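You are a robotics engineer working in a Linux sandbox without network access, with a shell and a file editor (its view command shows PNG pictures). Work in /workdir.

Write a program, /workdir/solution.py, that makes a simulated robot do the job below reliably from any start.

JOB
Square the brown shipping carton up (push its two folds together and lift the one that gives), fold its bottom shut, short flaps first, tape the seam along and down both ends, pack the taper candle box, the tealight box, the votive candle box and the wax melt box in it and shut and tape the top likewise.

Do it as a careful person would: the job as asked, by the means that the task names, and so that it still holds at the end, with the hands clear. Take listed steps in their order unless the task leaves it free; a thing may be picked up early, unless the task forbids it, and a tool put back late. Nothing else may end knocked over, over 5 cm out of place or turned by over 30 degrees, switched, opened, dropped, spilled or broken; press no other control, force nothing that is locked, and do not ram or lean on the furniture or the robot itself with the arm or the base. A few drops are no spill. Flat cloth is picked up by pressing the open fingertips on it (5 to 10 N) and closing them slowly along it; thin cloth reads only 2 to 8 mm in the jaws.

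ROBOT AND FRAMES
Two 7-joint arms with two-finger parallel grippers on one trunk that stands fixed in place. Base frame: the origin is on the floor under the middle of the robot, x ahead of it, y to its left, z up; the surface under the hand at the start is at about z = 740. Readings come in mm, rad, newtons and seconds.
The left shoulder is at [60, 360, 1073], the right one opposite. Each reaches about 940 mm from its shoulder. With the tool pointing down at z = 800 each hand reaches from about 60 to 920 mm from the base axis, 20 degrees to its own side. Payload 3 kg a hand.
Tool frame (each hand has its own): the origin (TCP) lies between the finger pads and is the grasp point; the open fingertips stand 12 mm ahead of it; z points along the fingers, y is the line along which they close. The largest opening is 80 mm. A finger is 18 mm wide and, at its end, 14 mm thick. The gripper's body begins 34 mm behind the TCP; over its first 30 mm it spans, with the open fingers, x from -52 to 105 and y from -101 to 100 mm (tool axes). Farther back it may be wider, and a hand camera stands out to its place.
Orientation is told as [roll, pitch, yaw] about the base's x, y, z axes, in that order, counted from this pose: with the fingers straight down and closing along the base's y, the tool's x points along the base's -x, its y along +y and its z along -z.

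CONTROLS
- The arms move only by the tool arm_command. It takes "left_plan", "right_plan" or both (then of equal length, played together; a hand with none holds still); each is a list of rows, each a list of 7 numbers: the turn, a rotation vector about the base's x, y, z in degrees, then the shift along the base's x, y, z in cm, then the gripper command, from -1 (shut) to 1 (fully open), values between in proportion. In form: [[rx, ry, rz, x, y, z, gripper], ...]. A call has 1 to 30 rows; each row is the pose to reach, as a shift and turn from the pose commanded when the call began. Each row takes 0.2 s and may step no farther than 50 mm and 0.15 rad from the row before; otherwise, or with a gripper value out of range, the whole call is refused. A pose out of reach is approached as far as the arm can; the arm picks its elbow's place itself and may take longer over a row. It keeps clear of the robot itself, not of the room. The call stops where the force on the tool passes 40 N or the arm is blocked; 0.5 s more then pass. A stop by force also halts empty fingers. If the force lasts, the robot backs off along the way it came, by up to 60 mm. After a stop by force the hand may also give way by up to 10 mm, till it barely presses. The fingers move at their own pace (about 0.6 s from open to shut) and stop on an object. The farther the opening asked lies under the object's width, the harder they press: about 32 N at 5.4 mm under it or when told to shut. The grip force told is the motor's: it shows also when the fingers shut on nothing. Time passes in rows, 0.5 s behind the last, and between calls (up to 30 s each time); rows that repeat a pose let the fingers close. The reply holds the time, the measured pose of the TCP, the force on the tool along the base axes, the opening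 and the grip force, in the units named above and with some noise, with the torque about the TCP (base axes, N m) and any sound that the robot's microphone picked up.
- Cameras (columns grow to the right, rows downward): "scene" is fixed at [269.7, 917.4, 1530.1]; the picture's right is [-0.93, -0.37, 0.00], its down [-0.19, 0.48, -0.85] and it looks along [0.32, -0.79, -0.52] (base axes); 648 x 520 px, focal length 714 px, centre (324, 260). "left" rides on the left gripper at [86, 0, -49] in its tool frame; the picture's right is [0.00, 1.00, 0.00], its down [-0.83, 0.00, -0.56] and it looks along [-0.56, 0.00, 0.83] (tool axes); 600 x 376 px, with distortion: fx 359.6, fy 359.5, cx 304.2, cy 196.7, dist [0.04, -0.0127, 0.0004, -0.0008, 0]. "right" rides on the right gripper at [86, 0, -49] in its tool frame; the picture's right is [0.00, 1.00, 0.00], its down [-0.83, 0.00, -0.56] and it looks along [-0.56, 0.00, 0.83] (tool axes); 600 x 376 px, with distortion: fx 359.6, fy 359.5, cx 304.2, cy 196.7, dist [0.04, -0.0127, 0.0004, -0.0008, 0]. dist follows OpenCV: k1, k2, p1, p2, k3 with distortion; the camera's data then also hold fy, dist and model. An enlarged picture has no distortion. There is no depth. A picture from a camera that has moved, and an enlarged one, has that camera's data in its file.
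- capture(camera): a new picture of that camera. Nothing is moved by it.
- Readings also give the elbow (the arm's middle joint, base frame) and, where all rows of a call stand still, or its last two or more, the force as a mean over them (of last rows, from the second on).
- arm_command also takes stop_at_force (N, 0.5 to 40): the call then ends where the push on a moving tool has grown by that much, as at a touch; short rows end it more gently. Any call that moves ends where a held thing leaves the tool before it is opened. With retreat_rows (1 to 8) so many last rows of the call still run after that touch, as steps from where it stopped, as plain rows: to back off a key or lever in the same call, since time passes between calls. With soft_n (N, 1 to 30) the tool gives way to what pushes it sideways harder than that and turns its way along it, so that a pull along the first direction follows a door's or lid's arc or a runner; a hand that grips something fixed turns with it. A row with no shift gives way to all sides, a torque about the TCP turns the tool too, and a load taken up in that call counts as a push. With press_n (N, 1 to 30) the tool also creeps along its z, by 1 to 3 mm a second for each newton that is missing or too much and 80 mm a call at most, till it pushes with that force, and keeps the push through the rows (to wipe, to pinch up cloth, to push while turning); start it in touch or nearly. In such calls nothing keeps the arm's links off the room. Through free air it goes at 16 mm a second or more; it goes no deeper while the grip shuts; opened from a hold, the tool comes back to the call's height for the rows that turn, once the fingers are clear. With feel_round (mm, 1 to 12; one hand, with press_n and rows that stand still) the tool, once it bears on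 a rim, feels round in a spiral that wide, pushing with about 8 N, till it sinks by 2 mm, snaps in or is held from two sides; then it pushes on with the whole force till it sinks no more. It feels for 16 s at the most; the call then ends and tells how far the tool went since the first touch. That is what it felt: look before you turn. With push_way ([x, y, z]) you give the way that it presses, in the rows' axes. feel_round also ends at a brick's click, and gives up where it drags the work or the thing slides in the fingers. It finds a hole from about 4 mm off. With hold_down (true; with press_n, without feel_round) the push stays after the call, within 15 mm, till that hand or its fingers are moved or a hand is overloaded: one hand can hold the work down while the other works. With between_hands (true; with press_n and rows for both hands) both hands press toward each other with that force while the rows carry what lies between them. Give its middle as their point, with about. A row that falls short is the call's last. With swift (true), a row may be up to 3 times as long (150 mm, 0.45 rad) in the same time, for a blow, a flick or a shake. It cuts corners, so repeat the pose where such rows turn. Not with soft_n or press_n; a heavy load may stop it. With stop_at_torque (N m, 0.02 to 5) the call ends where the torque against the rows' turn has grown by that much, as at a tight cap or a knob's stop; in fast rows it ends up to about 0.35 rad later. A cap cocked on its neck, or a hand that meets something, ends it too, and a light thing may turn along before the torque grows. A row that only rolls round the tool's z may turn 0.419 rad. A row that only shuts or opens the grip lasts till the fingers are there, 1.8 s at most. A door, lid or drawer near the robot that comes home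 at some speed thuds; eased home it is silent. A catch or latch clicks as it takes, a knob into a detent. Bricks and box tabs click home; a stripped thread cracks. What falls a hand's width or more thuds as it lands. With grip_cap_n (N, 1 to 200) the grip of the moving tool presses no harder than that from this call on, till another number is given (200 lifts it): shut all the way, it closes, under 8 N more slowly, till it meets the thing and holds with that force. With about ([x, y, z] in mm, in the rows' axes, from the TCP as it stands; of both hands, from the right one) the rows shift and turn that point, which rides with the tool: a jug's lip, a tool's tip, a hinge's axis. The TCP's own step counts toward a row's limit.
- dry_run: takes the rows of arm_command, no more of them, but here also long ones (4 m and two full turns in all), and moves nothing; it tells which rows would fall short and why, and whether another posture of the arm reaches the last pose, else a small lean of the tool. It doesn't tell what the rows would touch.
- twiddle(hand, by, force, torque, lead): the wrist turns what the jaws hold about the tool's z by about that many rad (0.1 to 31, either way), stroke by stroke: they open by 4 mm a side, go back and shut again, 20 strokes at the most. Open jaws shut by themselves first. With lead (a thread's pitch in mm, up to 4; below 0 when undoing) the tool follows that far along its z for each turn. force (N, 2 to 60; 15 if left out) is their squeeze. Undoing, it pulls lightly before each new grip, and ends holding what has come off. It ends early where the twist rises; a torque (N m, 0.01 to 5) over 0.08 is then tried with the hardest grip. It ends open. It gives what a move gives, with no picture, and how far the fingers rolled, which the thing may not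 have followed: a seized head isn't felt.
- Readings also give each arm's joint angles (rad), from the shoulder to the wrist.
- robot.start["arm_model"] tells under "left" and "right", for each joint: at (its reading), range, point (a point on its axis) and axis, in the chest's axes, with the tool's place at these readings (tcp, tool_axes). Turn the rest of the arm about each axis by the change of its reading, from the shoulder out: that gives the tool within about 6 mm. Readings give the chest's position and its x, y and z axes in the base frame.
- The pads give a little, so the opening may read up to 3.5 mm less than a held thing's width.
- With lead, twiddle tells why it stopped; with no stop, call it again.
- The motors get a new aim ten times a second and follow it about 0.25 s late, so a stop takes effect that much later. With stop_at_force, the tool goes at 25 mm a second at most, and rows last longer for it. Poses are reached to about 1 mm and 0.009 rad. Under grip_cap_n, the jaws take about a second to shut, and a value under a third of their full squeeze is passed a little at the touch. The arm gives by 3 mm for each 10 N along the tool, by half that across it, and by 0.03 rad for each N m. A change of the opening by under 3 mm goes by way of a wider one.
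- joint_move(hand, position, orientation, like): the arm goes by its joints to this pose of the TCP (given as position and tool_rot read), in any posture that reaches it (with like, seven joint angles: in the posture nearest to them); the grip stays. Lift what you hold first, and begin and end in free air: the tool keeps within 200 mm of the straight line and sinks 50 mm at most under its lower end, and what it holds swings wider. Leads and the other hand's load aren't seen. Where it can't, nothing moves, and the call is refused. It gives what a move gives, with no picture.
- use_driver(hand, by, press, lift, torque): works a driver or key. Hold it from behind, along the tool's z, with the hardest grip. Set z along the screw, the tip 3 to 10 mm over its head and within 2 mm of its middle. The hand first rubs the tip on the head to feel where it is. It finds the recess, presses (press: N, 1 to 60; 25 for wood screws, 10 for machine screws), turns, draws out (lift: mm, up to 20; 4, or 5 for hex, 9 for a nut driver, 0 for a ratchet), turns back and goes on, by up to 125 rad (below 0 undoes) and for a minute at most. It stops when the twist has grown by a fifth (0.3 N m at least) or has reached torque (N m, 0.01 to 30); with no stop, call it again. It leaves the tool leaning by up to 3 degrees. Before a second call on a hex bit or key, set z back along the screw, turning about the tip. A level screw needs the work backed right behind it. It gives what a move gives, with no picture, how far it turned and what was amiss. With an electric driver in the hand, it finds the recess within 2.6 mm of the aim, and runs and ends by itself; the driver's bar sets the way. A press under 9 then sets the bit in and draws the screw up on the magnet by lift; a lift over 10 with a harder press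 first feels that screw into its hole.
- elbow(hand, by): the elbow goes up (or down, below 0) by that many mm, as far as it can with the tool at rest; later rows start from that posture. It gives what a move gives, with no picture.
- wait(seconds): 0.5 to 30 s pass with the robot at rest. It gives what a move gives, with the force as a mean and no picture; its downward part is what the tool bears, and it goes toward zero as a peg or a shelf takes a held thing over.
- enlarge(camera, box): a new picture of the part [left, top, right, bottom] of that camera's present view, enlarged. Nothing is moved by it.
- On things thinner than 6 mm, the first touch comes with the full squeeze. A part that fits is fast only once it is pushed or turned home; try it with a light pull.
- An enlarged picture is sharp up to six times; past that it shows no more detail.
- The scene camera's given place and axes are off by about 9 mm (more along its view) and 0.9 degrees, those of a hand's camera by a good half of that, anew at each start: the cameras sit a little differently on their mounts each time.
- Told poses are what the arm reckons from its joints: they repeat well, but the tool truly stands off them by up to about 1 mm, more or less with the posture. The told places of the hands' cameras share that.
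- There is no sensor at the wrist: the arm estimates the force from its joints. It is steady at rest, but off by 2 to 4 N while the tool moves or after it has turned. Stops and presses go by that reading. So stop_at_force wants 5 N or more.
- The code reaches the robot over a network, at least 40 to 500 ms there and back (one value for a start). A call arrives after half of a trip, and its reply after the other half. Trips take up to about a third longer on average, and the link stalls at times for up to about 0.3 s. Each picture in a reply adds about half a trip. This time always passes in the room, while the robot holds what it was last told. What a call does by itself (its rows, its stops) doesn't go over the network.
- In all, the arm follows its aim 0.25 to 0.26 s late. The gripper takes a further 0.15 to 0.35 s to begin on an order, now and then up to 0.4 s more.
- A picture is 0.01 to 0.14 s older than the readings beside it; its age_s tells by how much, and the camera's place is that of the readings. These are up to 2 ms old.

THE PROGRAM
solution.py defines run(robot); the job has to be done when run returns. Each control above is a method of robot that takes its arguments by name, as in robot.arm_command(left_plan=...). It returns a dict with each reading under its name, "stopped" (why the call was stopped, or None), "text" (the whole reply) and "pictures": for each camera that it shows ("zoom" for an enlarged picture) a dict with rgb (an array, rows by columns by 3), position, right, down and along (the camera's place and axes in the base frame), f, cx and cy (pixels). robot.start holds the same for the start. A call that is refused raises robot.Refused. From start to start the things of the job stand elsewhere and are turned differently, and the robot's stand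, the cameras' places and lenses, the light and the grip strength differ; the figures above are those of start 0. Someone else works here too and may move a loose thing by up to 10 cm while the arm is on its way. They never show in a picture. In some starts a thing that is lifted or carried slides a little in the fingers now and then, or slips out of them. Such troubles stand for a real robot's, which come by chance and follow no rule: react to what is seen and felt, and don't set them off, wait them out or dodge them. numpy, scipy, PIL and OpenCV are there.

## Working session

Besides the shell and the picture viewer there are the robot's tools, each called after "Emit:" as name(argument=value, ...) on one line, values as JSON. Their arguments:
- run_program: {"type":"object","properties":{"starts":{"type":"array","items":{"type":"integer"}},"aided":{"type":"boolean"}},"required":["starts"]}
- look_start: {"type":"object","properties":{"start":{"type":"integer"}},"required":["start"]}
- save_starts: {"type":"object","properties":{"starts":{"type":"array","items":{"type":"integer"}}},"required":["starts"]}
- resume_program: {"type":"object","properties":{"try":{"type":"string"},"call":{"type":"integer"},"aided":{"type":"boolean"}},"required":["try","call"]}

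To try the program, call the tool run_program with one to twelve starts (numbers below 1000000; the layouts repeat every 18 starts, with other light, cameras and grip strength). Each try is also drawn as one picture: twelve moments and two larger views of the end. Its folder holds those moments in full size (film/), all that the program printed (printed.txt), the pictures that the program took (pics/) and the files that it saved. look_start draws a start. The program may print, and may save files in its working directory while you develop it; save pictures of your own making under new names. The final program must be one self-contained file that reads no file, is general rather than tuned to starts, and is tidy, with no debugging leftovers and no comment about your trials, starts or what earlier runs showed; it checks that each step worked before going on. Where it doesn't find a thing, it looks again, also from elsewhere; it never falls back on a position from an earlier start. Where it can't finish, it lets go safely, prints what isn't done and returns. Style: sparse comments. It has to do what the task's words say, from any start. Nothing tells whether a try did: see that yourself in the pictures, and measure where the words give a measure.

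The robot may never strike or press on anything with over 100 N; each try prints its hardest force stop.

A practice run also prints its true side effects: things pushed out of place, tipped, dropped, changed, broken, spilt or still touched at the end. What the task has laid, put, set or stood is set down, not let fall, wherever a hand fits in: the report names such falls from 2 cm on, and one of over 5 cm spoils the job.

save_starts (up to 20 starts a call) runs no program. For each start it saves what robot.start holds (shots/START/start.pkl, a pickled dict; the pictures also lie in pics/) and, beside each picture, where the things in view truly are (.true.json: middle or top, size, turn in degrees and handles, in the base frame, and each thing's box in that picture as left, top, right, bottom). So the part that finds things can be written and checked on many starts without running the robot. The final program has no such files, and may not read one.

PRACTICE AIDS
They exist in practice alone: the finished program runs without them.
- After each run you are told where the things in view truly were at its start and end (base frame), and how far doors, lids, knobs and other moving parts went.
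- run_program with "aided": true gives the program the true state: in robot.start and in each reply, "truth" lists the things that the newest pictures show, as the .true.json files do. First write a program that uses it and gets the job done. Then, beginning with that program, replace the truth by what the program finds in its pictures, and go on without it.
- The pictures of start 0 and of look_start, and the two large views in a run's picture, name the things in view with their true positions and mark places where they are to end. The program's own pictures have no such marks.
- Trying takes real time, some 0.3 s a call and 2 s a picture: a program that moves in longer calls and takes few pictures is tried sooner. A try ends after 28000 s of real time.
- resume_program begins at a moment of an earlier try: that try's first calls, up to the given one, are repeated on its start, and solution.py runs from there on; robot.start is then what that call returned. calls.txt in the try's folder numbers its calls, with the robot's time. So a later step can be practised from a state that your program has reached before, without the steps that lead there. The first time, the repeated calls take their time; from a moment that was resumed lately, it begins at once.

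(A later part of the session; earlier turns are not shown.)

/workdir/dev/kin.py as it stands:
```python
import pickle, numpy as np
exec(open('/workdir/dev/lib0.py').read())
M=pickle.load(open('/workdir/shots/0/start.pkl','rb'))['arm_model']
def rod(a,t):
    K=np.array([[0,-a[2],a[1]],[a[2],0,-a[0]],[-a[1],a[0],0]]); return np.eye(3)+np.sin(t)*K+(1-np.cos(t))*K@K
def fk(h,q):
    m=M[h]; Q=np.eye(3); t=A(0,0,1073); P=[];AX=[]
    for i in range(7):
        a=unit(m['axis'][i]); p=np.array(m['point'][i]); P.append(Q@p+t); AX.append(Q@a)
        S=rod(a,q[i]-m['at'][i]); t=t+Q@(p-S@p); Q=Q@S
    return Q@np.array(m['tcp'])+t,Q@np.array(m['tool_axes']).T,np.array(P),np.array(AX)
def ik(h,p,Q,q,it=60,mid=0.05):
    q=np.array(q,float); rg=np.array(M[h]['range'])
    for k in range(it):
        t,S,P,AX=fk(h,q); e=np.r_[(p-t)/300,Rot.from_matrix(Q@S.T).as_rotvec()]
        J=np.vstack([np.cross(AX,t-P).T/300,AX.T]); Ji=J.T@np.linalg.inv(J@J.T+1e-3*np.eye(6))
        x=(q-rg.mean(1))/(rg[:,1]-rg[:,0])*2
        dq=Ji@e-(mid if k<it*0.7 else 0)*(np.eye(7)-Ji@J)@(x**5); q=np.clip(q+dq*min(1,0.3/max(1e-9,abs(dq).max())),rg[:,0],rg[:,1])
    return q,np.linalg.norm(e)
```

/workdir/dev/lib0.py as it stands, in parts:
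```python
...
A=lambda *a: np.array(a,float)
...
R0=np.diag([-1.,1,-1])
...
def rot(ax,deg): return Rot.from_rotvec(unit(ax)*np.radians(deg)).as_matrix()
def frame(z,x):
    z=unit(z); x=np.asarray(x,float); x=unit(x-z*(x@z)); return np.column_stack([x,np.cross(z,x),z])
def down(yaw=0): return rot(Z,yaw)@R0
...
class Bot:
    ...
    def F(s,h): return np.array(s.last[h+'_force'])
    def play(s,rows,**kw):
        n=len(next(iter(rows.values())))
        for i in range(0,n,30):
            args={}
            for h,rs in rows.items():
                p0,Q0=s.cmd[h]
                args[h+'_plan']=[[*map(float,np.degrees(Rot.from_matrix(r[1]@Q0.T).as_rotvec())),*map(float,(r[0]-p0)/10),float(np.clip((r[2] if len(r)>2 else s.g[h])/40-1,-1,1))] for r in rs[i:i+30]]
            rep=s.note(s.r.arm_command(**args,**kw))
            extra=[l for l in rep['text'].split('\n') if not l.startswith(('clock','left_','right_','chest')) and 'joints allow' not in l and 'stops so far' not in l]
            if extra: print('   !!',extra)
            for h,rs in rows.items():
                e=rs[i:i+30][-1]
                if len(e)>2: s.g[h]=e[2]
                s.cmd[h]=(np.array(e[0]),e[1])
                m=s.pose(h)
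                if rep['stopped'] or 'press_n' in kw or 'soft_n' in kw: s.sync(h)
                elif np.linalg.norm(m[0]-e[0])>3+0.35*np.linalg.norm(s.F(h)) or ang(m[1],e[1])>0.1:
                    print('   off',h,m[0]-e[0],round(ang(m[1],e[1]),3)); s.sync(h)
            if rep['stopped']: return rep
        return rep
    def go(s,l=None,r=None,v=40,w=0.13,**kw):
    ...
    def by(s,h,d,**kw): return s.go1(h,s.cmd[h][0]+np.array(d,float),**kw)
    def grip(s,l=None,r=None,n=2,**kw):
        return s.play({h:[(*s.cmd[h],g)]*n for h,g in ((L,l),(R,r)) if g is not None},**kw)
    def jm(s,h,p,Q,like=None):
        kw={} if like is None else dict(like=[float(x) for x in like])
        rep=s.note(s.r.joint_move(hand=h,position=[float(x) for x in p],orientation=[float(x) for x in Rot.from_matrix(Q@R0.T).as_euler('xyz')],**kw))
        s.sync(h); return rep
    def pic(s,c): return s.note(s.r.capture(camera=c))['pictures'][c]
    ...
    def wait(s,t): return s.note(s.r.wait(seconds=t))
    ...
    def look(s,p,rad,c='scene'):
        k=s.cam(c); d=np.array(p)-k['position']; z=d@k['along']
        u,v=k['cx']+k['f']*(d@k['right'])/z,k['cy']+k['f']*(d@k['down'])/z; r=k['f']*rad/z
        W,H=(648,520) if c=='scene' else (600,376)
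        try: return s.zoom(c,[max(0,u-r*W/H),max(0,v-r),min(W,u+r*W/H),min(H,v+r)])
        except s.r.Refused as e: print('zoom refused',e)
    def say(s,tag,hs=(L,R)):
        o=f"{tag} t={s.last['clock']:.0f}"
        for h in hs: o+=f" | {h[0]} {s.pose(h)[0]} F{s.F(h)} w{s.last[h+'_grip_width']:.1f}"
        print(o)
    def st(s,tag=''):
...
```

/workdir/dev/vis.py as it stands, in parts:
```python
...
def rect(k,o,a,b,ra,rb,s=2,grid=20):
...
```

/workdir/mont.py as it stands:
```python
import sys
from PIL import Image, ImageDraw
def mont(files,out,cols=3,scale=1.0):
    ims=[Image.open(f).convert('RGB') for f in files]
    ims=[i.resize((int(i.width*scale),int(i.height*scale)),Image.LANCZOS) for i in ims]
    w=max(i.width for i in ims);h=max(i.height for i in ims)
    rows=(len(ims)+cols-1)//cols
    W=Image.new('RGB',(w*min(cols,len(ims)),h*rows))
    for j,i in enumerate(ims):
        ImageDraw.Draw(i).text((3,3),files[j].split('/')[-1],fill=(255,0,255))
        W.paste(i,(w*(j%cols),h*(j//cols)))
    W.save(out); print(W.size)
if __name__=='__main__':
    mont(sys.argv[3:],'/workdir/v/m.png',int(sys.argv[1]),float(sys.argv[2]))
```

View /workdir/v/m.png

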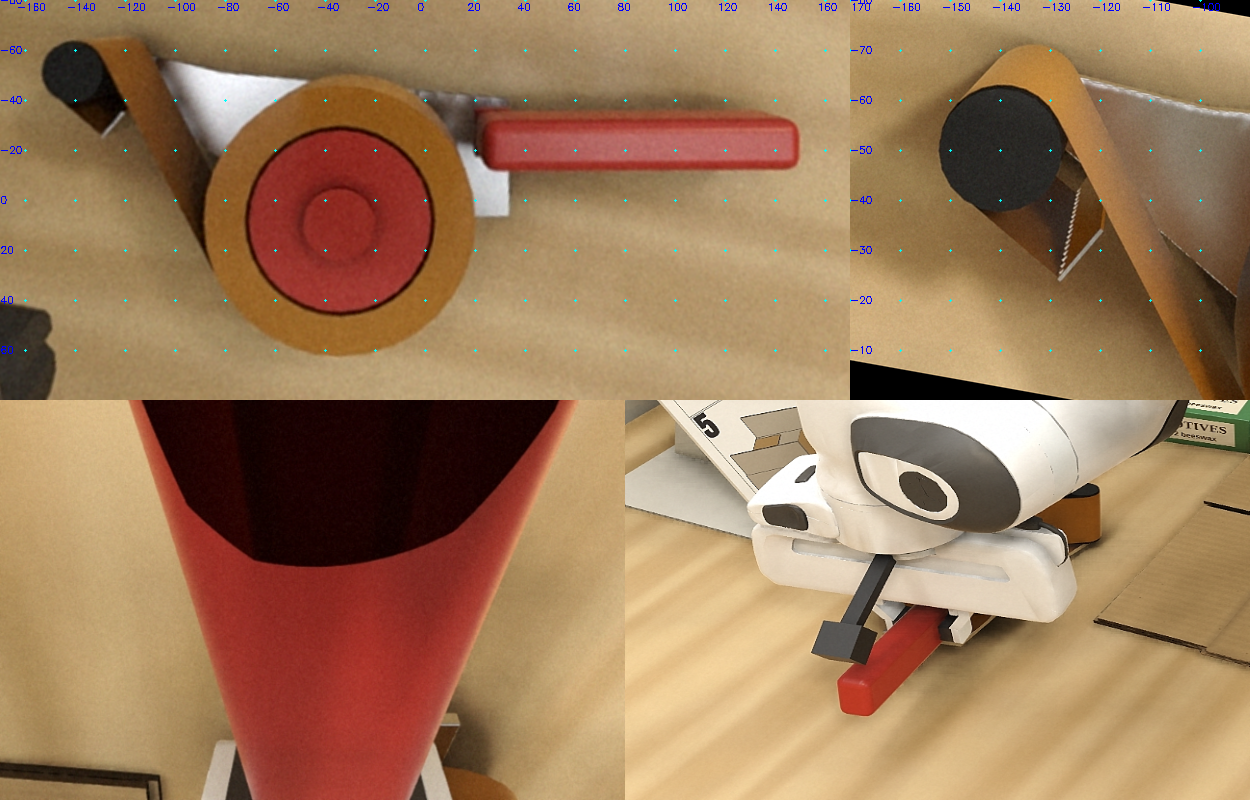

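```bash
cd /workdir
cat > dev/g2.py <<'EOF'
def run(robot):
    b=Bot(robot)
    b.go(l=(A(700,320,900),b.cmd[L][1]),v=10); b.pic('scene'); b.st()
    Q=rot(Z,-45)@rot(X,45)@frame(-Z,Y)
    b.go(l=(A(660,280,1000),Q),v=20,w=.08); b.st()
    Q=frame(X,Z)
    b.go(l=(A(560,120,1000),Q),v=20,w=.08); b.st(); print(b.last['left_joint angles'])
    b.grip(r=0)
    b.go(r=[(A(560,-170,850),rot(X,25)@down(90)),A(560,-170,770)]); b.by(R,-Z*9,v=2); b.say('hold')
    b.go(l=A(560,20,975)); b.look(A(560,50,850),170); b.st()
    b.by(L,-Z*40,v=1.5,stop_at_force=6); b.say('touch',[L]); b.st()
    b.by(L,-Z*2,v=1); b.say('press',[L]); b.st(); b.look(A(560,50,780),70)
    for k in range(6):
        b.by(L,Y*20,v=4); b.say(k,[L]); print(b.last['left_moment'],end=''); b.st()
    b.look(A(560,110,790),100)
    b.by(L,Z*40,v=4); b.say('up',[L]);b.st(); b.look(A(560,150,790),80)
EOF
./b dev/g2.py
```

```text
(no output)
```

Emit:
resume_program(try="013_start4", call=14, aided=true)

```text
start 4: the program ran to its end; ended at 66 s after 22 calls; force stops 0; side effects: order carton back is still touched; order gun is still touched; picture: runs/014_start4/film.png
truly, at the start (base frame, mm): brown shipping carton middle [530.0, 105.0, 742.0], turned -90.0 degrees; taper candle box middle [564.0, -319.0, 753.0], turned 118.0 degrees; brown shipping carton inside top [485.0, 105.0, 828.0], turned -90.0 degrees; tealight box middle [818.0, -17.0, 757.0], turned 93.0 degrees; votive candle box middle [725.0, -66.0, 761.0], turned -173.0 degrees; wax melt box middle [702.0, -293.0, 754.0], turned 58.0 degrees; brown shipping carton left wall middle [530.0, 140.0, 749.0], turned to 2.0 degrees (shut 90.0, open 0.0); brown shipping carton left bottom flap middle [440.0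, 140.0, 749.0], turned to 0.0 degrees (shut 90.0, open 0.0); brown shipping carton front bottom flap middle [436.0, 105.0, 742.0], turned to 0.0 degrees (shut 90.0, open 0.0); brown shipping carton left top flap middle [620.0, 140.0, 749.0], turned to 0.0 degrees (shut 90.0, open 0.0); brown shipping carton front top flap middle [624.0, 105.0, 742.0], turned to 0.0 degrees (shut 90.0, open 0.0); brown shipping carton back wall middle [530.0, -65.0, 752.0], turned to 178.0 degrees (shut 90.0, open 0.0); brown shipping carton back bottom flap middle [436.0, -65.0, 752.0], turned to 0.0 degrees (shut 90.0, open 0.0); red tape gun middle [754.0, 271.0, 769.0], turned -80.0 degrees; brown shipping carton back top flap middle [624.0, -65.0, 752.0], turned to 0.0 degrees (shut 90.0, open 0.0); brown shipping carton right top flap middle [620.0, -100.0, 745.0], turned to -0.0 degrees (shut 90.0, open 0.0)
truly, at the end (base frame, mm): brown shipping carton middle [530.0, 105.0, 746.0], turned -90.0 degrees; taper candle box middle [564.0, -319.0, 753.0], turned 118.0 degrees; brown shipping carton inside top [485.0, 102.0, 833.0], turned -90.0 degrees; tealight box middle [818.0, -17.0, 757.0], turned 93.0 degrees; votive candle box middle [725.0, -66.0, 761.0], turned -173.0 degrees; brown shipping carton right wall middle [530.0, -100.0, 742.0], turned to 2.0 degrees (shut 90.0, open 0.0); red tape gun middle [581.0, 123.0, 939.0], turned 0.0 degrees; brown shipping carton right top flap middle [620.0, -100.0, 742.0], turned to 0.0 degrees (shut 90.0, open 0.0); brown shipping carton back wall middle [530.0, -65.0, 750.0], turned to 178.0 degrees (shut 90.0, open 0.0); brown shipping carton back top flap middle [624.0, -65.0, 750.0], turned to 0.3 degrees (shut 90.0, open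 0.0); brown shipping carton back bottom flap middle [436.0, -65.0, 750.0], turned to 0.0 degrees (shut 90.0, open 0.0); brown shipping carton left wall middle [530.0, 140.0, 754.0], turned to 2.0 degrees (shut 90.0, open 0.0); brown shipping carton left top flap middle [620.0, 140.0, 754.0], turned to 0.4 degrees (shut 90.0, open 0.0); brown shipping carton front top flap middle [624.0, 105.0, 746.0], turned to -0.0 degrees (shut 90.0, open 0.0); brown shipping carton left bottom flap middle [440.0, 140.0, 754.0], turned to 0.0 degrees (shut 90.0, open 0.0); brown shipping carton front bottom flap middle [436.0, 105.0, 746.0], turned to -0.0 degrees (shut 90.0, open 0.0)
truly, parts that move: brown shipping carton left wall turns from 90 (shut) to 0 (open) degrees: 2 at the start, 2 to 2 on the way, 2 at the end; brown shipping carton left bottom flap turns from 90 (shut) to 0 (open) degrees: 0 at the start, 0 to 0 on the way, 0 at the end; brown shipping carton front bottom flap turns from 90 (shut) to 0 (open) degrees: 0 at the start, 0 to 0 on the way, -0 at the end; brown shipping carton left top flap turns from 90 (shut) to 0 (open) degrees: 0 at the start, 0 to 0.4 on the way, 0.4 at the end; brown shipping carton front top flap turns from 90 (shut) to 0 (open) degrees: 0 at the start, -0.1 to 0 on the way, -0 at the end; brown shipping carton back wall turns from 90 (shut) to 0 (open) degrees: 178 at the start, 178 to 178 on the way, 178 at the end; brown shipping carton back bottom flap turns from 90 (shut) to 0 (open) degrees: 0 at the start, 0 to 0 on the way, 0 at the end; brown shipping carton back top flap turns from 90 (shut) to 0 (open) degrees: 0 at the start, 0 to 0.3 on the way, 0.3 at the end
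    C[530, 105, 742]y-90t0 kt=0 kw=178 fb=0 ft=0 in[485, 105, 828]y-90 lb=0 lt=0 lw=2 rt=0 gun[725, 277, 878]y-80t23
    kb=0 gun[660, 255, 952]y-135t68
    gun[581, 102, 953]y0t113
[0.346, 0.079, 0.283, 2.571, -2.459, 1.19, -0.319]
hold t=45 | l [559.8 120.4 999.4] F[-2.3  3.2 -6.6] w21.8 | r [ 560.4 -169.8  763.1] F[-0.6 -0.2  3.7] w0.0
    C[530, 105, 746]y-90t2 in[485, 102, 833]y-90 gun[581, 2, 928]y1t113
   !! ["stopped in row 21 (left hand): the force on the tool changed by as much as was asked; the commanded pose now lies on the row's line, as far along as the tool got"]
touch t=51 | l [560.1  20.4 948.8] F[ 2.2 -1.  -1.7] w21.8
    gun[582, 3, 902]y1t114
press t=52 | l [559.8  20.3 948.2] F[ 1.8 -0.8  2.3] w21.8
    C[530, 105, 745]y-90t2 in[485, 102, 832]y-90 gun[582, 3, 901]y1t114
0 t=54 | l [560.6  40.2 947.8] F[ 1.8 -1.1  1.7] w21.8
[0.16, -0.42, -0.06]    C[530, 105, 745]y-90t1 in[485, 103, 832]y-90 gun[583, 23, 901]y1t114
1 t=56 | l [559.9  60.2 946.9] F[ 0.9 -1.   2.9] w21.8
[0.27, -0.48, -0.02]    C[530, 105, 744]y-90t1 in[485, 103, 831]y-90 gun[582, 43, 901]y1t114
2 t=58 | l [560.5  80.3 947.4] F[ 0.6 -1.1  0.6] w21.8
[0.22, -0.23, -0.02]    C[530, 105, 745]y-90t1 gun[582, 63, 901]y1t114
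3 t=60 | l [560.4 100.7 947.5] F[ 0.6 -1.7  0.7] w21.8
[0.23, -0.16, 0.09]    gun[582, 83, 901]y0t114
4 t=61 | l [560.7 120.2 947.4] F[ 0.2 -0.5 -0.8] w21.8
[0.28, -0.18, 0.04]    gun[583, 103, 901]y1t114
5 t=63 | l [560.6 139.8 946.7] F[ 1.2 -1.1 -0.7] w21.8
[0.23, -0.15, -0.04]    C[530, 105, 744]y-90t1 gun[582, 122, 900]y0t114
up t=66 | l [560.1 140.5 986.1] F[ 0.8 -0.7 -3.8] w21.8
    C[530, 105, 746]y-90t2 in[485, 102, 833]y-90 gun[581, 123, 939]y0t113
```

```bash
cd /workdir; python3 mont.py 2 0.9 $(ls runs/014_start4/pics/*.png | tail -4)
```

```text
(1166, 936)
```

View /workdir/v/m.png

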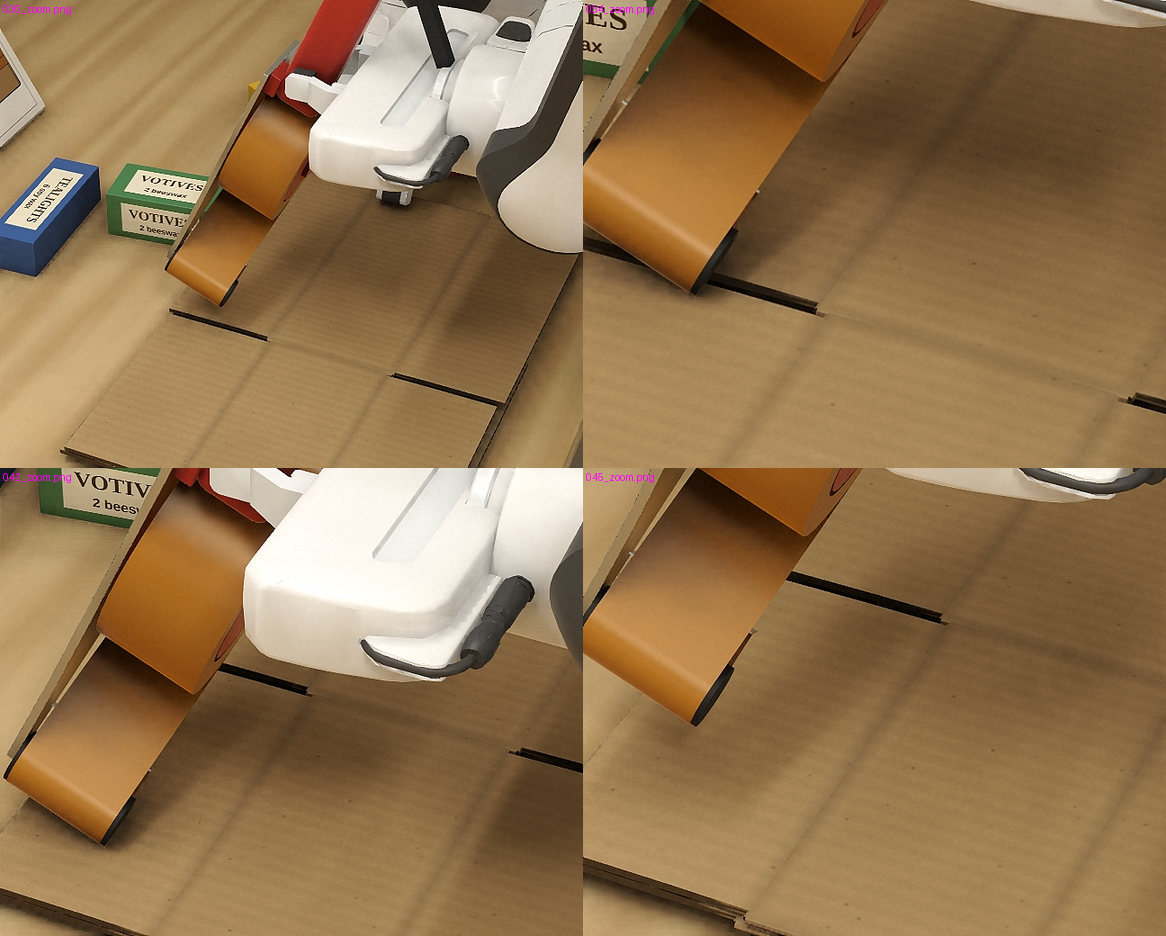

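```bash
cd /workdir; cat > dev/g2.py <<'EOF'
def run(robot):
    b=Bot(robot)
    Q=rot(Y,23.5)@frame(X,Z)
    b.go(l=(A(535,45,990),Q),v=20,w=.08); b.pic('scene'); b.st()
    b.by(L,-Z*50,v=2,stop_at_force=6); b.say('touch',[L]); b.st()
    b.by(L,-Z*3,v=1); b.say('press',[L]); b.st(); b.look(A(535,70,780),70)
    for k in range(5):
        b.by(L,Y*20,v=4); b.say(k,[L]); print(b.last['left_moment'],end=''); b.st()
    b.look(A(535,130,790),100)
    b.by(L,Z*40,v=4); b.say('up',[L]);b.st(); b.look(A(535,150,790),100)
    b.by(L,Z*40+Y*40,v=4); b.say('up',[L]);b.st(); b.look(A(535,150,790),100)
EOF
./b dev/g2.py
```

```text
(no output)
```

Emit:
resume_program(try="014_start4", call=36, aided=true)

```text
start 4: the program ran to its end; ended at 89 s after 16 calls; force stops 0; side effects: order carton back is still touched; order gun is still touched; picture: runs/015_start4/film.png
truly, at the start (base frame, mm): brown shipping carton middle [530.0, 105.0, 742.0], turned -90.0 degrees; taper candle box middle [564.0, -319.0, 753.0], turned 118.0 degrees; brown shipping carton inside top [485.0, 105.0, 828.0], turned -90.0 degrees; tealight box middle [818.0, -17.0, 757.0], turned 93.0 degrees; votive candle box middle [725.0, -66.0, 761.0], turned -173.0 degrees; wax melt box middle [702.0, -293.0, 754.0], turned 58.0 degrees; brown shipping carton left wall middle [530.0, 140.0, 749.0], turned to 2.0 degrees (shut 90.0, open 0.0); brown shipping carton left bottom flap middle [440.0, 140.0, 749.0], turned to 0.0 degrees (shut 90.0, open 0.0); brown shipping carton front bottom flap middle [436.0, 105.0, 742.0], turned to 0.0 degrees (shut 90.0, open 0.0); brown shipping carton left top flap middle [620.0, 140.0, 749.0], turned to 0.0 degrees (shut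 90.0, open 0.0); brown shipping carton front top flap middle [624.0, 105.0, 742.0], turned to 0.0 degrees (shut 90.0, open 0.0); brown shipping carton back wall middle [530.0, -65.0, 752.0], turned to 178.0 degrees (shut 90.0, open 0.0); brown shipping carton back bottom flap middle [436.0, -65.0, 752.0], turned to 0.0 degrees (shut 90.0, open 0.0); red tape gun middle [754.0, 271.0, 769.0], turned -80.0 degrees; brown shipping carton back top flap middle [624.0, -65.0, 752.0], turned to 0.0 degrees (shut 90.0, open 0.0); brown shipping carton right top flap middle [620.0, -100.0, 745.0], turned to -0.0 degrees (shut 90.0, open 0.0)
truly, at the end (base frame, mm): brown shipping carton middle [529.0, 105.0, 745.0], turned -90.0 degrees; taper candle box middle [564.0, -319.0, 753.0], turned 118.0 degrees; brown shipping carton inside top [485.0, 102.0, 832.0], turned -90.0 degrees; tealight box middle [818.0, -17.0, 757.0], turned 93.0 degrees; votive candle box middle [725.0, -66.0, 761.0], turned -173.0 degrees; brown shipping carton right wall middle [531.0, -101.0, 742.0], turned to 2.0 degrees (shut 90.0, open 0.0); red tape gun middle [536.0, 167.0, 985.0], turned 128.0 degrees; brown shipping carton right top flap middle [621.0, -100.0, 742.0], turned to 0.0 degrees (shut 90.0, open 0.0); brown shipping carton back wall middle [530.0, -65.0, 750.0], turned to 178.0 degrees (shut 90.0, open 0.0); brown shipping carton back top flap middle [624.0, -65.0, 750.0], turned to 0.3 degrees (shut 90.0, open 0.0); brown shipping carton back bottom flap middle [437.0, -66.0, 750.0], turned to 0.0 degrees (shut 90.0, open 0.0); brown shipping carton front top flap middle [623.0, 105.0, 745.0], turned to 0.0 degrees (shut 90.0, open 0.0); brown shipping carton left wall middle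 [529.0, 140.0, 753.0], turned to 2.0 degrees (shut 90.0, open 0.0); brown shipping carton left top flap middle [619.0, 140.0, 753.0], turned to 0.3 degrees (shut 90.0, open 0.0); brown shipping carton front bottom flap middle [436.0, 104.0, 745.0], turned to -0.0 degrees (shut 90.0, open 0.0); brown shipping carton left bottom flap middle [439.0, 139.0, 753.0], turned to 0.0 degrees (shut 90.0, open 0.0)
truly, parts that move: brown shipping carton left wall turns from 90 (shut) to 0 (open) degrees: 2 at the start, 2 to 2 on the way, 2 at the end; brown shipping carton left bottom flap turns from 90 (shut) to 0 (open) degrees: 0 at the start, 0 to 0 on the way, 0 at the end; brown shipping carton front bottom flap turns from 90 (shut) to 0 (open) degrees: 0 at the start, 0 to 0 on the way, -0 at the end; brown shipping carton left top flap turns from 90 (shut) to 0 (open) degrees: 0 at the start, 0 to 0.4 on the way, 0.3 at the end; brown shipping carton front top flap turns from 90 (shut) to 0 (open) degrees: 0 at the start, -0.1 to 0 on the way, 0 at the end; brown shipping carton back wall turns from 90 (shut) to 0 (open) degrees: 178 at the start, 178 to 178 on the way, 178 at the end; brown shipping carton back bottom flap turns from 90 (shut) to 0 (open) degrees: 0 at the start, 0 to 0 on the way, 0 at the end; brown shipping carton back top flap turns from 90 (shut) to 0 (open) degrees: 0 at the start, 0 to 0.3 on the way, 0.3 at the end
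    C[530, 105, 746]y-90t2 kb=0 kt=0 kw=178 fb=0 ft=0 in[485, 102, 833]y-90 lb=0 lt=0 lw=2 rt=0 gun[537, 26, 939]y17t90
   !! ["stopped in row 18 (left hand): the force on the tool changed by as much as was asked; the commanded pose now lies on the row's line, as far along as the tool got"]
touch t=72 | l [535.9  44.6 959.7] F[-0.2 -0.1 -3.6] w21.8
    C[530, 105, 745]y-90t1 in[485, 102, 832]y-90 gun[537, 27, 908]y65t90
press t=74 | l [535.5  43.9 958.6] F[-0.8 -0.2  3.2] w21.8
    C[530, 105, 744]y-90t1 in[485, 103, 830]y-90 gun[537, 27, 907]y96t90
0 t=76 | l [534.9  64.6 958.2] F[ 1.5 -0.1  3.4] w21.8
[0.16, -0.16, 0.11]    C[530, 105, 743]y-90t1 gun[536, 47, 907]y76t90
1 t=78 | l [534.6  84.5 958. ] F[ 1.  -0.1  1.4] w21.8
[0.18, -0.17, 0.1]    C[530, 105, 744]y-90t1 gun[536, 67, 906]y108t90
2 t=79 | l [535.2 104.9 957.5] F[0.7 0.4 1.6] w21.8
[0.21, -0.18, -0.07]    C[529, 105, 743]y-90t1 gun[536, 87, 906]y100t90
3 t=81 | l [535.2 124.1 956.8] F[0.1 0.  0.5] w21.8
[0.17, -0.08, 0.04]    gun[536, 107, 906]y109t90
4 t=82 | l [535.8 144.4 956.7] F[-0.4 -0.2  0. ] w21.8
[0.25, 0.0, 0.2]    C[529, 105, 744]y-90t1 gun[537, 127, 905]y113t90
up t=85 | l [536.1 144.6 996.9] F[ 0.8  1.3 -3.8] w21.8
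    C[530, 105, 745]y-90t2 in[485, 102, 832]y-90 gun[537, 127, 945]y134t90
up t=89 | l [ 535.1  184.7 1036.8] F[-0.1 -0.8 -4.8] w21.8
    C[529, 105, 745]y-90t2 gun[536, 167, 985]y131t90
```

```bash
cd /workdir; python3 mont.py 3 0.7 $(ls runs/015_start4/pics/*.png | tail -4 | head -3)
```

```text
(1359, 364)
```

View /workdir/v/m.png

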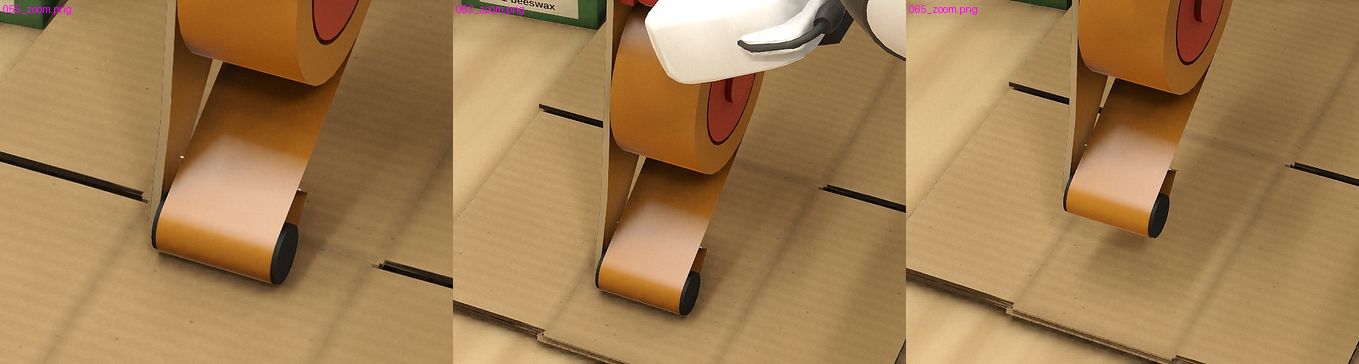

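```bash
cd /workdir; cat > dev/g2.py <<'EOF'
def run(robot):
    b=Bot(robot)
    p,Q=b.cmd[L]
    b.pic('scene'); g=np.array(b.T['red tape gun']['centre'])
    roller=g-Z*141+Y*50; off=p-roller
    def at(r,lean=0,yaw=0):
        S=rot(Z,yaw)@rot(X,-lean); return (r+S@off,S@Q)
    def trial(tag,r,d,lean,yaw,extra):
        b.go(l=at(r+Z*50,lean,yaw),w=.07); b.go(l=at(r+Z*15,lean,yaw))
        b.by(L,-Z*40,v=2,stop_at_force=6); b.by(L,-Z*extra,v=1); b.wait(1); b.say(tag,[L])
        b.by(L,d,v=4); b.say('  moved',[L]); b.by(L,Z*40); b.look(r+d/2,110); b.st()
    trial('hard',A(535,80,763),Y*80,-10,0,7)
    trial('rev',A(535,170,763),-Y*80,-10,0,4)
    trial('back',A(535,140,763),Y*60,-45,0,4)
    trial('fwd',A(535,80,763),Y*80,40,0,4)
    trial('alongx',A(490,140,763),X*100,0,-90,4)
    trial('alongx30',A(490,140,763),X*100,30,-90,4)
EOF
./b dev/g2.py
```

```text
(no output)
```

Emit:
resume_program(try="014_start4", call=36, aided=true)

```text
start 4: the program ran to its end; ended at 159 s after 50 calls; force stops 0; side effects: order carton back is still touched; order gun is still touched; picture: runs/016_start4/film.png
truly, at the start (base frame, mm): brown shipping carton middle [530.0, 105.0, 742.0], turned -90.0 degrees; taper candle box middle [564.0, -319.0, 753.0], turned 118.0 degrees; brown shipping carton inside top [485.0, 105.0, 828.0], turned -90.0 degrees; tealight box middle [818.0, -17.0, 757.0], turned 93.0 degrees; votive candle box middle [725.0, -66.0, 761.0], turned -173.0 degrees; wax melt box middle [702.0, -293.0, 754.0], turned 58.0 degrees; brown shipping carton left wall middle [530.0, 140.0, 749.0], turned to 2.0 degrees (shut 90.0, open 0.0); brown shipping carton left bottom flap middle [440.0, 140.0, 749.0], turned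 to 0.0 degrees (shut 90.0, open 0.0); brown shipping carton front bottom flap middle [436.0, 105.0, 742.0], turned to 0.0 degrees (shut 90.0, open 0.0); brown shipping carton left top flap middle [620.0, 140.0, 749.0], turned to 0.0 degrees (shut 90.0, open 0.0); brown shipping carton front top flap middle [624.0, 105.0, 742.0], turned to 0.0 degrees (shut 90.0, open 0.0); brown shipping carton back wall middle [530.0, -65.0, 752.0], turned to 178.0 degrees (shut 90.0, open 0.0); brown shipping carton back bottom flap middle [436.0, -65.0, 752.0], turned to 0.0 degrees (shut 90.0, open 0.0); red tape gun middle [754.0, 271.0, 769.0], turned -80.0 degrees; brown shipping carton back top flap middle [624.0, -65.0, 752.0], turned to 0.0 degrees (shut 90.0, open 0.0); brown shipping carton right top flap middle [620.0, -100.0, 745.0], turned to -0.0 degrees (shut 90.0, open 0.0)
truly, at the end (base frame, mm): brown shipping carton middle [528.0, 105.0, 742.0], turned -89.0 degrees; taper candle box middle [564.0, -319.0, 753.0], turned 118.0 degrees; brown shipping carton inside top [484.0, 104.0, 829.0], turned -89.0 degrees; tealight box middle [818.0, -17.0, 757.0], turned 93.0 degrees; votive candle box middle [725.0, -66.0, 761.0], turned -173.0 degrees; wax melt box middle [702.0, -293.0, 754.0], turned 58.0 degrees; red tape gun middle [531.0, 135.0, 947.0], turned -130.0 degrees; brown shipping carton right wall middle [532.0, -100.0, 745.0], turned to 2.0 degrees (shut 90.0, open 0.0); brown shipping carton right top flap middle [622.0, -98.0, 745.0], turned to 0.0 degrees (shut 90.0, open 0.0); brown shipping carton back wall middle [531.0, -65.0, 752.0], turned to 178.0 degrees (shut 90.0, open 0.0); brown shipping carton back top flap middle [625.0, -63.0,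 751.0], turned to 0.3 degrees (shut 90.0, open 0.0); brown shipping carton right bottom flap middle [442.0, -101.0, 745.0], turned to -0.0 degrees (shut 90.0, open 0.0); brown shipping carton back bottom flap middle [437.0, -66.0, 752.0], turned to 0.0 degrees (shut 90.0, open 0.0); brown shipping carton left wall middle [528.0, 140.0, 749.0], turned to 2.0 degrees (shut 90.0, open 0.0); brown shipping carton left top flap middle [617.0, 142.0, 749.0], turned to 0.2 degrees (shut 90.0, open 0.0); brown shipping carton left bottom flap middle [438.0, 139.0, 749.0], turned to 0.0 degrees (shut 90.0, open 0.0)
truly, parts that move: brown shipping carton left wall turns from 90 (shut) to 0 (open) degrees: 2 at the start, 2 to 2 on the way, 2 at the end; brown shipping carton left bottom flap turns from 90 (shut) to 0 (open) degrees: 0 at the start, 0 to 0 on the way, 0 at the end; brown shipping carton front bottom flap turns from 90 (shut) to 0 (open) degrees: 0 at the start, 0 to 0 on the way, 0 at the end; brown shipping carton left top flap turns from 90 (shut) to 0 (open) degrees: 0 at the start, 0 to 0.4 on the way, 0.2 at the end; brown shipping carton front top flap turns from 90 (shut) to 0 (open) degrees: 0 at the start, 0 to 0.1 on the way, 0.1 at the end; brown shipping carton back wall turns from 90 (shut) to 0 (open) degrees: 178 at the start, 178 to 178 on the way, 178 at the end; brown shipping carton back bottom flap turns from 90 (shut) to 0 (open) degrees: 0 at the start, 0 to 0 on the way, 0 at the end; brown shipping carton back top flap turns from 90 (shut) to 0 (open) degrees: 0 at the start, 0 to 0.3 on the way, 0.3 at the end
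 the commanded pose now lies on the row's line, as far along as the tool got"]
rev t=90 | l [514.3 105.6 934.2] F[-1.  -0.5  3. ] w21.8
  moved t=94 | l [514.7  26.  934.8] F[0.  2.3 5.4] w21.8
    C[529, 104, 743]y-90t1 ft=0 in[484, 103, 830]y-90 gun[535, 16, 922]y22t112
   !! ["stopped in row 3 (left hand): the force on the tool changed by as much as was asked; the commanded pose now lies on the row's line, as far along as the tool got"]
back t=103 | l [513.7 -16.8 887.7] F[-1.6 -0.8  7.2] w21.8
  moved t=107 | l [514.4  41.7 889.4] F[ 0.6 -3.6  8.5] w23.7
    C[529, 105, 742]y-89t0 in[484, 104, 829]y-89 gun[535, 59, 878]y57t107
   !! ["stopped in row 11 (left hand): the force on the tool changed by as much as was asked; the commanded pose now lies on the row's line, as far along as the tool got"]
fwd t=120 | l [514.2 175.9 923.4] F[-0.3  0.9  3.5] w21.8
  moved t=124 | l [513.8 256.  921.4] F[-0.6 -0.5  1.8] w21.8
    in[484, 105, 828]y-89 lt=0 gun[533, 213, 936]y-59t106
   !! ["stopped in row 12 (left hand): the force on the tool changed by as much as was asked; the commanded pose now lies on the row's line, as far along as the tool got"]
alongx t=141 | l [457.5 161.7 946.5] F[0.  0.  6.6] w21.8
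   !! ['left hand out of reach, approached as far as the arm can: row 12 (row 12: joint 2, 5 at its end (1 is at the shoulder); short by 6.0 mm and 0.017 rad)']
   off left [-57.3  -1.4   0.8] 0.021
  moved t=144 | l [499.6 160.8 944.7] F[ 0.  -0.3 -0.8] w21.8
    C[528, 105, 742]y-89t0 in[484, 104, 829]y-89 gun[482, 138, 938]y-88t114
   !! ['left hand out of reach, approached as far as the arm can: row 7 (row 7: joint 2, 5 at its end (1 is at the shoulder); short by 9.0 mm and 0.07 rad)']
   off left [-15.9  -0.3  -0.9] 0.14
   !! ['left hand out of reach, approached as far as the arm can: row 2 (row 2: joint 2, 5 at its end (1 is at the shoulder); short by 21.0 mm and 0.07 rad)']
   off left [-9.4 -0.2 18.5] 0.078
   !! ['left hand out of reach, approached as far as the arm can: row 19 (row 19: joint 2, 5 at its end (1 is at the shoulder); short by 4.0 mm and 0.017 rad)']
   off left [-2.2 -0.2  5.7] 0.015
alongx30 t=155 | l [544.4 160.8 938.1] F[-0.5  1.  -2.2] w21.8
   !! ['left hand out of reach, approached as far as the arm can: row 7 (row 7: joint 2, 5 at its end (1 is at the shoulder); short by 6.0 mm and 0.017 rad)']
   off left [-77.9  -0.6   1.2] 0.023
  moved t=158 | l [566.6 160.2 938.4] F[-1.2  0.  -4.7] w21.8
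    ft=0 gun[531, 135, 947]y-130t115
```

```bash
cd /workdir; python3 - <<'EOF'
s=open('dev/lib0.py').read()
s=s.replace("if extra: print('   !!',extra)","extra=[l[:170] for l in extra if 'as much as was asked' not in l]\n            if extra: print('   !!',extra)")
open('dev/lib0.py','w').write(s)
s=open('dev/g2.py').read()
s=s.replace("    trial('alongx',","    b.go(l=at(A(535,140,830))); b.jm(L,*at(A(490,140,830),0,-90),like=[-0.3,0.3,0,2.2,-1.7,1.5,-1]); print(b.last['left_joint angles'])\n    trial('alongx',")
open('dev/g2.py','w').write(s)
exec(open('/workdir/dev/kin.py').read())
rng=np.random.default_rng(0); rg=np.array(M[L]['range'])
np.set_printoptions(precision=2)
Q=rot(Z,-90)@rot(Y,23.5)@frame(X,Z)
for k in range(8):
    q,e=ik(L,A(500,140,1000),Q,[0,0,0,2.2,rng.uniform(-2.8,2.8),rng.uniform(0,3),rng.uniform(-3,2)],150)
    if e<1e-3: print(q,fk(L,q)[2][3])
EOF
```

```text
[ 0.09 -0.01  0.06  2.47  1.41  1.17  0.74] [ 139.    348.19 1389.72]
[ 0.13 -0.01  0.01  2.47  1.41  1.17  0.74] [ 139.01  348.3  1389.72]
[ 0.89 -0.01 -0.75  2.47  1.41  1.16  0.74] [ 139.35  350.73 1389.72]
```

```bash
cd /workdir; sed -i 's/like=\[-0.3,0.3,0,2.2,-1.7,1.5,-1\]/like=[0.1,0,0,2.47,1.41,1.17,0.74]/' dev/g2.py; ./b dev/g2.py
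```

```text
(no output)
```

Emit:
resume_program(try="015_start4", call=52, aided=true)

```text
start 4: the program crashed; ended at 146 s after 36 calls; force stops 0; side effects: order carton back is still touched; order gun is still touched; picture: runs/017_start4/film.png
truly, at the start (base frame, mm): brown shipping carton middle [530.0, 105.0, 742.0], turned -90.0 degrees; taper candle box middle [564.0, -319.0, 753.0], turned 118.0 degrees; brown shipping carton inside top [485.0, 105.0, 828.0], turned -90.0 degrees; tealight box middle [818.0, -17.0, 757.0], turned 93.0 degrees; votive candle box middle [725.0, -66.0, 761.0], turned -173.0 degrees; wax melt box middle [702.0, -293.0, 754.0], turned 58.0 degrees; brown shipping carton left wall middle [530.0, 140.0, 749.0], turned to 2.0 degrees (shut 90.0, open 0.0); brown shipping carton left bottom flap middle [440.0, 140.0, 749.0], turned to 0.0 degrees (shut 90.0, open 0.0); brown shipping carton front bottom flap middle [436.0, 105.0, 742.0], turned to 0.0 degrees (shut 90.0, open 0.0); brown shipping carton left top flap middle [620.0, 140.0, 749.0], turned to 0.0 degrees (shut 90.0, open 0.0); brown shipping carton front top flap middle [624.0, 105.0, 742.0], turned to 0.0 degrees (shut 90.0, open 0.0); brown shipping carton back wall middle [530.0, -65.0, 752.0], turned to 178.0 degrees (shut 90.0, open 0.0); brown shipping carton back bottom flap middle [436.0, -65.0, 752.0], turned to 0.0 degrees (shut 90.0, open 0.0); red tape gun middle [754.0, 271.0, 769.0], turned -80.0 degrees; brown shipping carton back top flap middle [624.0, -65.0, 752.0], turned to 0.0 degrees (shut 90.0, open 0.0); brown shipping carton right top flap middle [620.0, -100.0, 745.0], turned to -0.0 degrees (shut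 90.0, open 0.0)
truly, at the end (base frame, mm): brown shipping carton middle [528.0, 105.0, 742.0], turned -89.0 degrees; taper candle box middle [564.0, -319.0, 753.0], turned 118.0 degrees; brown shipping carton inside top [484.0, 104.0, 829.0], turned -89.0 degrees; tealight box middle [818.0, -17.0, 757.0], turned 93.0 degrees; votive candle box middle [725.0, -66.0, 761.0], turned -173.0 degrees; brown shipping carton right wall middle [531.0, -101.0, 744.0], turned to 2.0 degrees (shut 90.0, open 0.0); red tape gun middle [535.0, 90.0, 971.0], turned -131.0 degrees; brown shipping carton right top flap middle [621.0, -99.0, 744.0], turned to 0.0 degrees (shut 90.0, open 0.0); brown shipping carton back wall middle [531.0, -65.0, 751.0], turned to 178.0 degrees (shut 90.0, open 0.0); brown shipping carton back top flap middle [625.0, -64.0, 751.0], turned to 0.3 degrees (shut 90.0, open 0.0); brown shipping carton back bottom flap middle [437.0, -67.0, 751.0], turned to 0.0 degrees (shut 90.0, open 0.0); brown shipping carton left wall middle [528.0, 140.0, 749.0], turned to 2.0 degrees (shut 90.0, open 0.0); brown shipping carton front top flap middle [622.0, 106.0, 742.0], turned to 0.1 degrees (shut 90.0, open 0.0); brown shipping carton left top flap middle [618.0, 141.0, 749.0], turned to 0.2 degrees (shut 90.0, open 0.0); brown shipping carton left bottom flap middle [438.0, 138.0, 749.0], turned to 0.0 degrees (shut 90.0, open 0.0); brown shipping carton front bottom flap middle [435.0, 103.0, 742.0], turned to 0.0 degrees (shut 90.0, open 0.0)
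truly, parts that move: brown shipping carton left wall turns from 90 (shut) to 0 (open) degrees: 2 at the start, 2 to 2 on the way, 2 at the end; brown shipping carton left bottom flap turns from 90 (shut) to 0 (open) degrees: 0 at the start, 0 to 0 on the way, 0 at the end; brown shipping carton front bottom flap turns from 90 (shut) to 0 (open) degrees: 0 at the start, 0 to 0 on the way, 0 at the end; brown shipping carton left top flap turns from 90 (shut) to 0 (open) degrees: 0 at the start, 0 to 0.4 on the way, 0.2 at the end; brown shipping carton front top flap turns from 90 (shut) to 0 (open) degrees: 0 at the start, 0 to 0.1 on the way, 0.1 at the end; brown shipping carton back wall turns from 90 (shut) to 0 (open) degrees: 178 at the start, 178 to 178 on the way, 178 at the end; brown shipping carton back bottom flap turns from 90 (shut) to 0 (open) degrees: 0 at the start, 0 to 0 on the way, 0 at the end; brown shipping carton back top flap turns from 90 (shut) to 0 (open) degrees: 0 at the start, 0 to 0.3 on the way, 0.3 at the end
 ['left hand out of reach, approached as far as the arm can: row 1 (row 1: the arm would meet the other arm; short by 21.0 mm and 0.035 rad)']
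   off left [-0.1  5.  39.9] 0.07
   !! ['left hand out of reach, approached as far as the arm can: row 3 (row 3: the arm would meet the other arm; short by 5.0 mm and 0.0 rad)']
   off left [ 0.1  0.  40.4] 0.002
   !! ['left hand out of reach, approached as far as the arm can: row 3 (row 3: the arm would meet the other arm; short by 3.0 mm and 0.0 rad)']
back t=126 | l [534.  -14.1 931.7] F[ 0.3  0.1 -3.8] w21.8
  moved t=129 | l [533.4  46.4 931.5] F[ 0.  -1.4 -5.1] w21.8
    gun[534, 67, 921]y91t90
   !! ['left hand out of reach, approached as far as the arm can: row 1 (row 1: joint 5 at its end (1 is at the shoulder); short by 31.0 mm and 0.0 rad)']
   off left [-0.1  0.1 34.3] 0.003
   !! ['left hand out of reach, approached as far as the arm can: row 5 (row 5: joint 5 at its end (1 is at the shoulder); short by 3.0 mm and 0.017 rad)']
   off left [-1.4 -1.7 32.3] 0.008
fwd t=142 | l [531.4 176.1 968.5] F[ 0.3  0.4 -4.3] w21.8
   !! ['left hand out of reach, approached as far as the arm can: row 1 (row 1: joint 5 at its end (1 is at the shoulder); short by 6.0 mm and 0.0 rad)']
   off left [ -1.1 -81.4  -0.5] 0.016
  moved t=143 | l [531.4 176.1 968.5] F[ 0.2  0.7 -4.5] w21.8
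    C[528, 104, 742]y-89t0 lb=0 gun[532, 130, 979]y-91t89
Traceback (most recent call last):
  File "solution.py", line 116, in run
    b.go(l=at(A(535,140,830))); b.jm(L,*at(A(490,140,830),0,-90),like=[0.1,0,0,2.47,1.41,1.17,0.74]); print(b.last['left_joint angles'])
                                ~~~~^^^^^^^^^^^^^^^^^^^^^^^^^^^^^^^^^^^^^^^^^^^^^^^^^^^^^^^^^^^^^^^^
  File "solution.py", line 71, in jm
    rep=s.note(s.r.joint_move(hand=h,position=[float(x) for x in p],orientation=[float(x) for x in Rot.from_matrix(Q@R0.T).as_euler('xyz')],**kw))
               ~~~~~~~~~~~~~~^^^^^^^^^^^^^^^^^^^^^^^^^^^^^^^^^^^^^^^^^^^^^^^^^^^^^^^^^^^^^^^^^^^^^^^^^^^^^^^^^^^^^^^^^^^^^^^^^^^^^^^^^^^^^^^^^^^^
Refused: it found no way there; nothing moved
```

```bash
cd /workdir; head -6 runs/017_start4/printed.txt | cut -c1-150; python3 mont.py 2 0.7 $(ls runs/017_start4/pics/*zoom.png | tail -4 | head -2)
```

```text
hard t=98 | l [534.5  14.  947. ] F[-1.1 -0.9  5.8] w21.8
  moved t=103 | l [533.6  94.3 943.9] F[-0.5  0.9  2.1] w22.2
    C[529, 105, 744]y-90t1 kb=0 kt=0 kw=178 ft=0 in[485, 103, 831]y-90 lb=0 lt=0 lw=2 rt=0 rw=2 gun[535, 86, 929]y92t90
rev t=112 | l [533.5 104.3 945. ] F[-0.5 -0.9  3.3] w21.8
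  moved t=117 | l [533.5  25.1 944.4] F[-0.5  1.6  4.3] w22.6
    C[529, 104, 742]y-89t0 fb=0 in[484, 104, 829]y-89 gun[534, 16, 928]y93t90
(906, 364)
```

View /workdir/v/m.png

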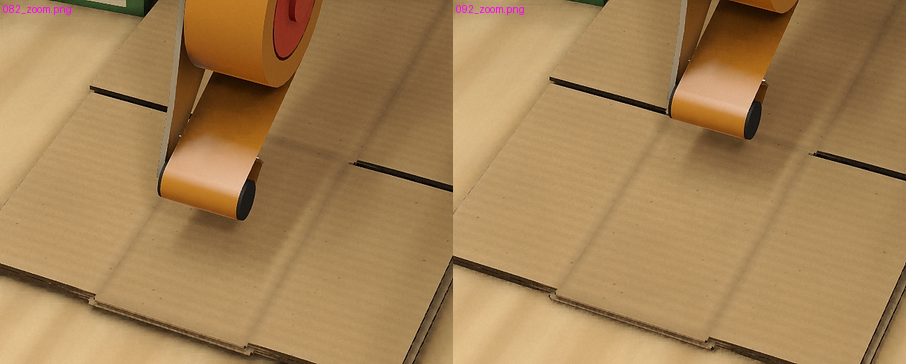

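```bash
cd /workdir
cat > dev/e2.py <<'EOF'
def run(robot):
    b=Bot(robot)
    c=A(530,105,740); u=-Y; ax=np.cross(u,Z)
    def stop(s,z,tilt):
        Q=rot(ax,tilt)@frame(-Z,-u)
        return (c+u*s+Z*z-Q@A(9,0,12),Q)
    def hook(s,z,tilt):
        Q=rot(ax,-tilt)@R0
        return (c+u*s+Z*z-Q@A(0,-40,12),Q)
    b.grip(l=50)
    b.go(l=stop(-150,100,0),r=hook(305,100,12)); b.go(l=stop(-150,1,0),r=hook(305,4,12),v=15); b.pic('scene')
    for zr,tr,tl in [(4,12,0),(4,12,6),(8,8,0),(8,8,6),(10.5,6,0),(10.5,6,6),(10.5,20,6),(8,20,6),(4,30,6),(8,8,10)]:
        c[:2]=b.T['C']['centre'][:2]
        b.go(l=stop(-146,.5,tl),r=hook(298,zr,tr),v=5)
        b.go(l=stop(-135,.5,tl),r=hook(287,zr,tr),v=2)
        o=''
        for k in range(7):
            b.go(r=hook(287-1.5*k,zr+8+2.5*k,tr),v=2)
            w=b.now.get('C back wall',{}).get('now',0)
            o+=f" {-b.F(R)[1]:.0f}N:{180-w:.1f}"
            if 180-w>5: break
        print(zr,tr,tl,o)
        b.go(r=hook(287,zr,tr),v=4)
        b.go(l=stop(-150,1,tl),r=hook(305,zr,tr),v=5)
EOF
./b dev/e2.py
```

```text
(no output)
```

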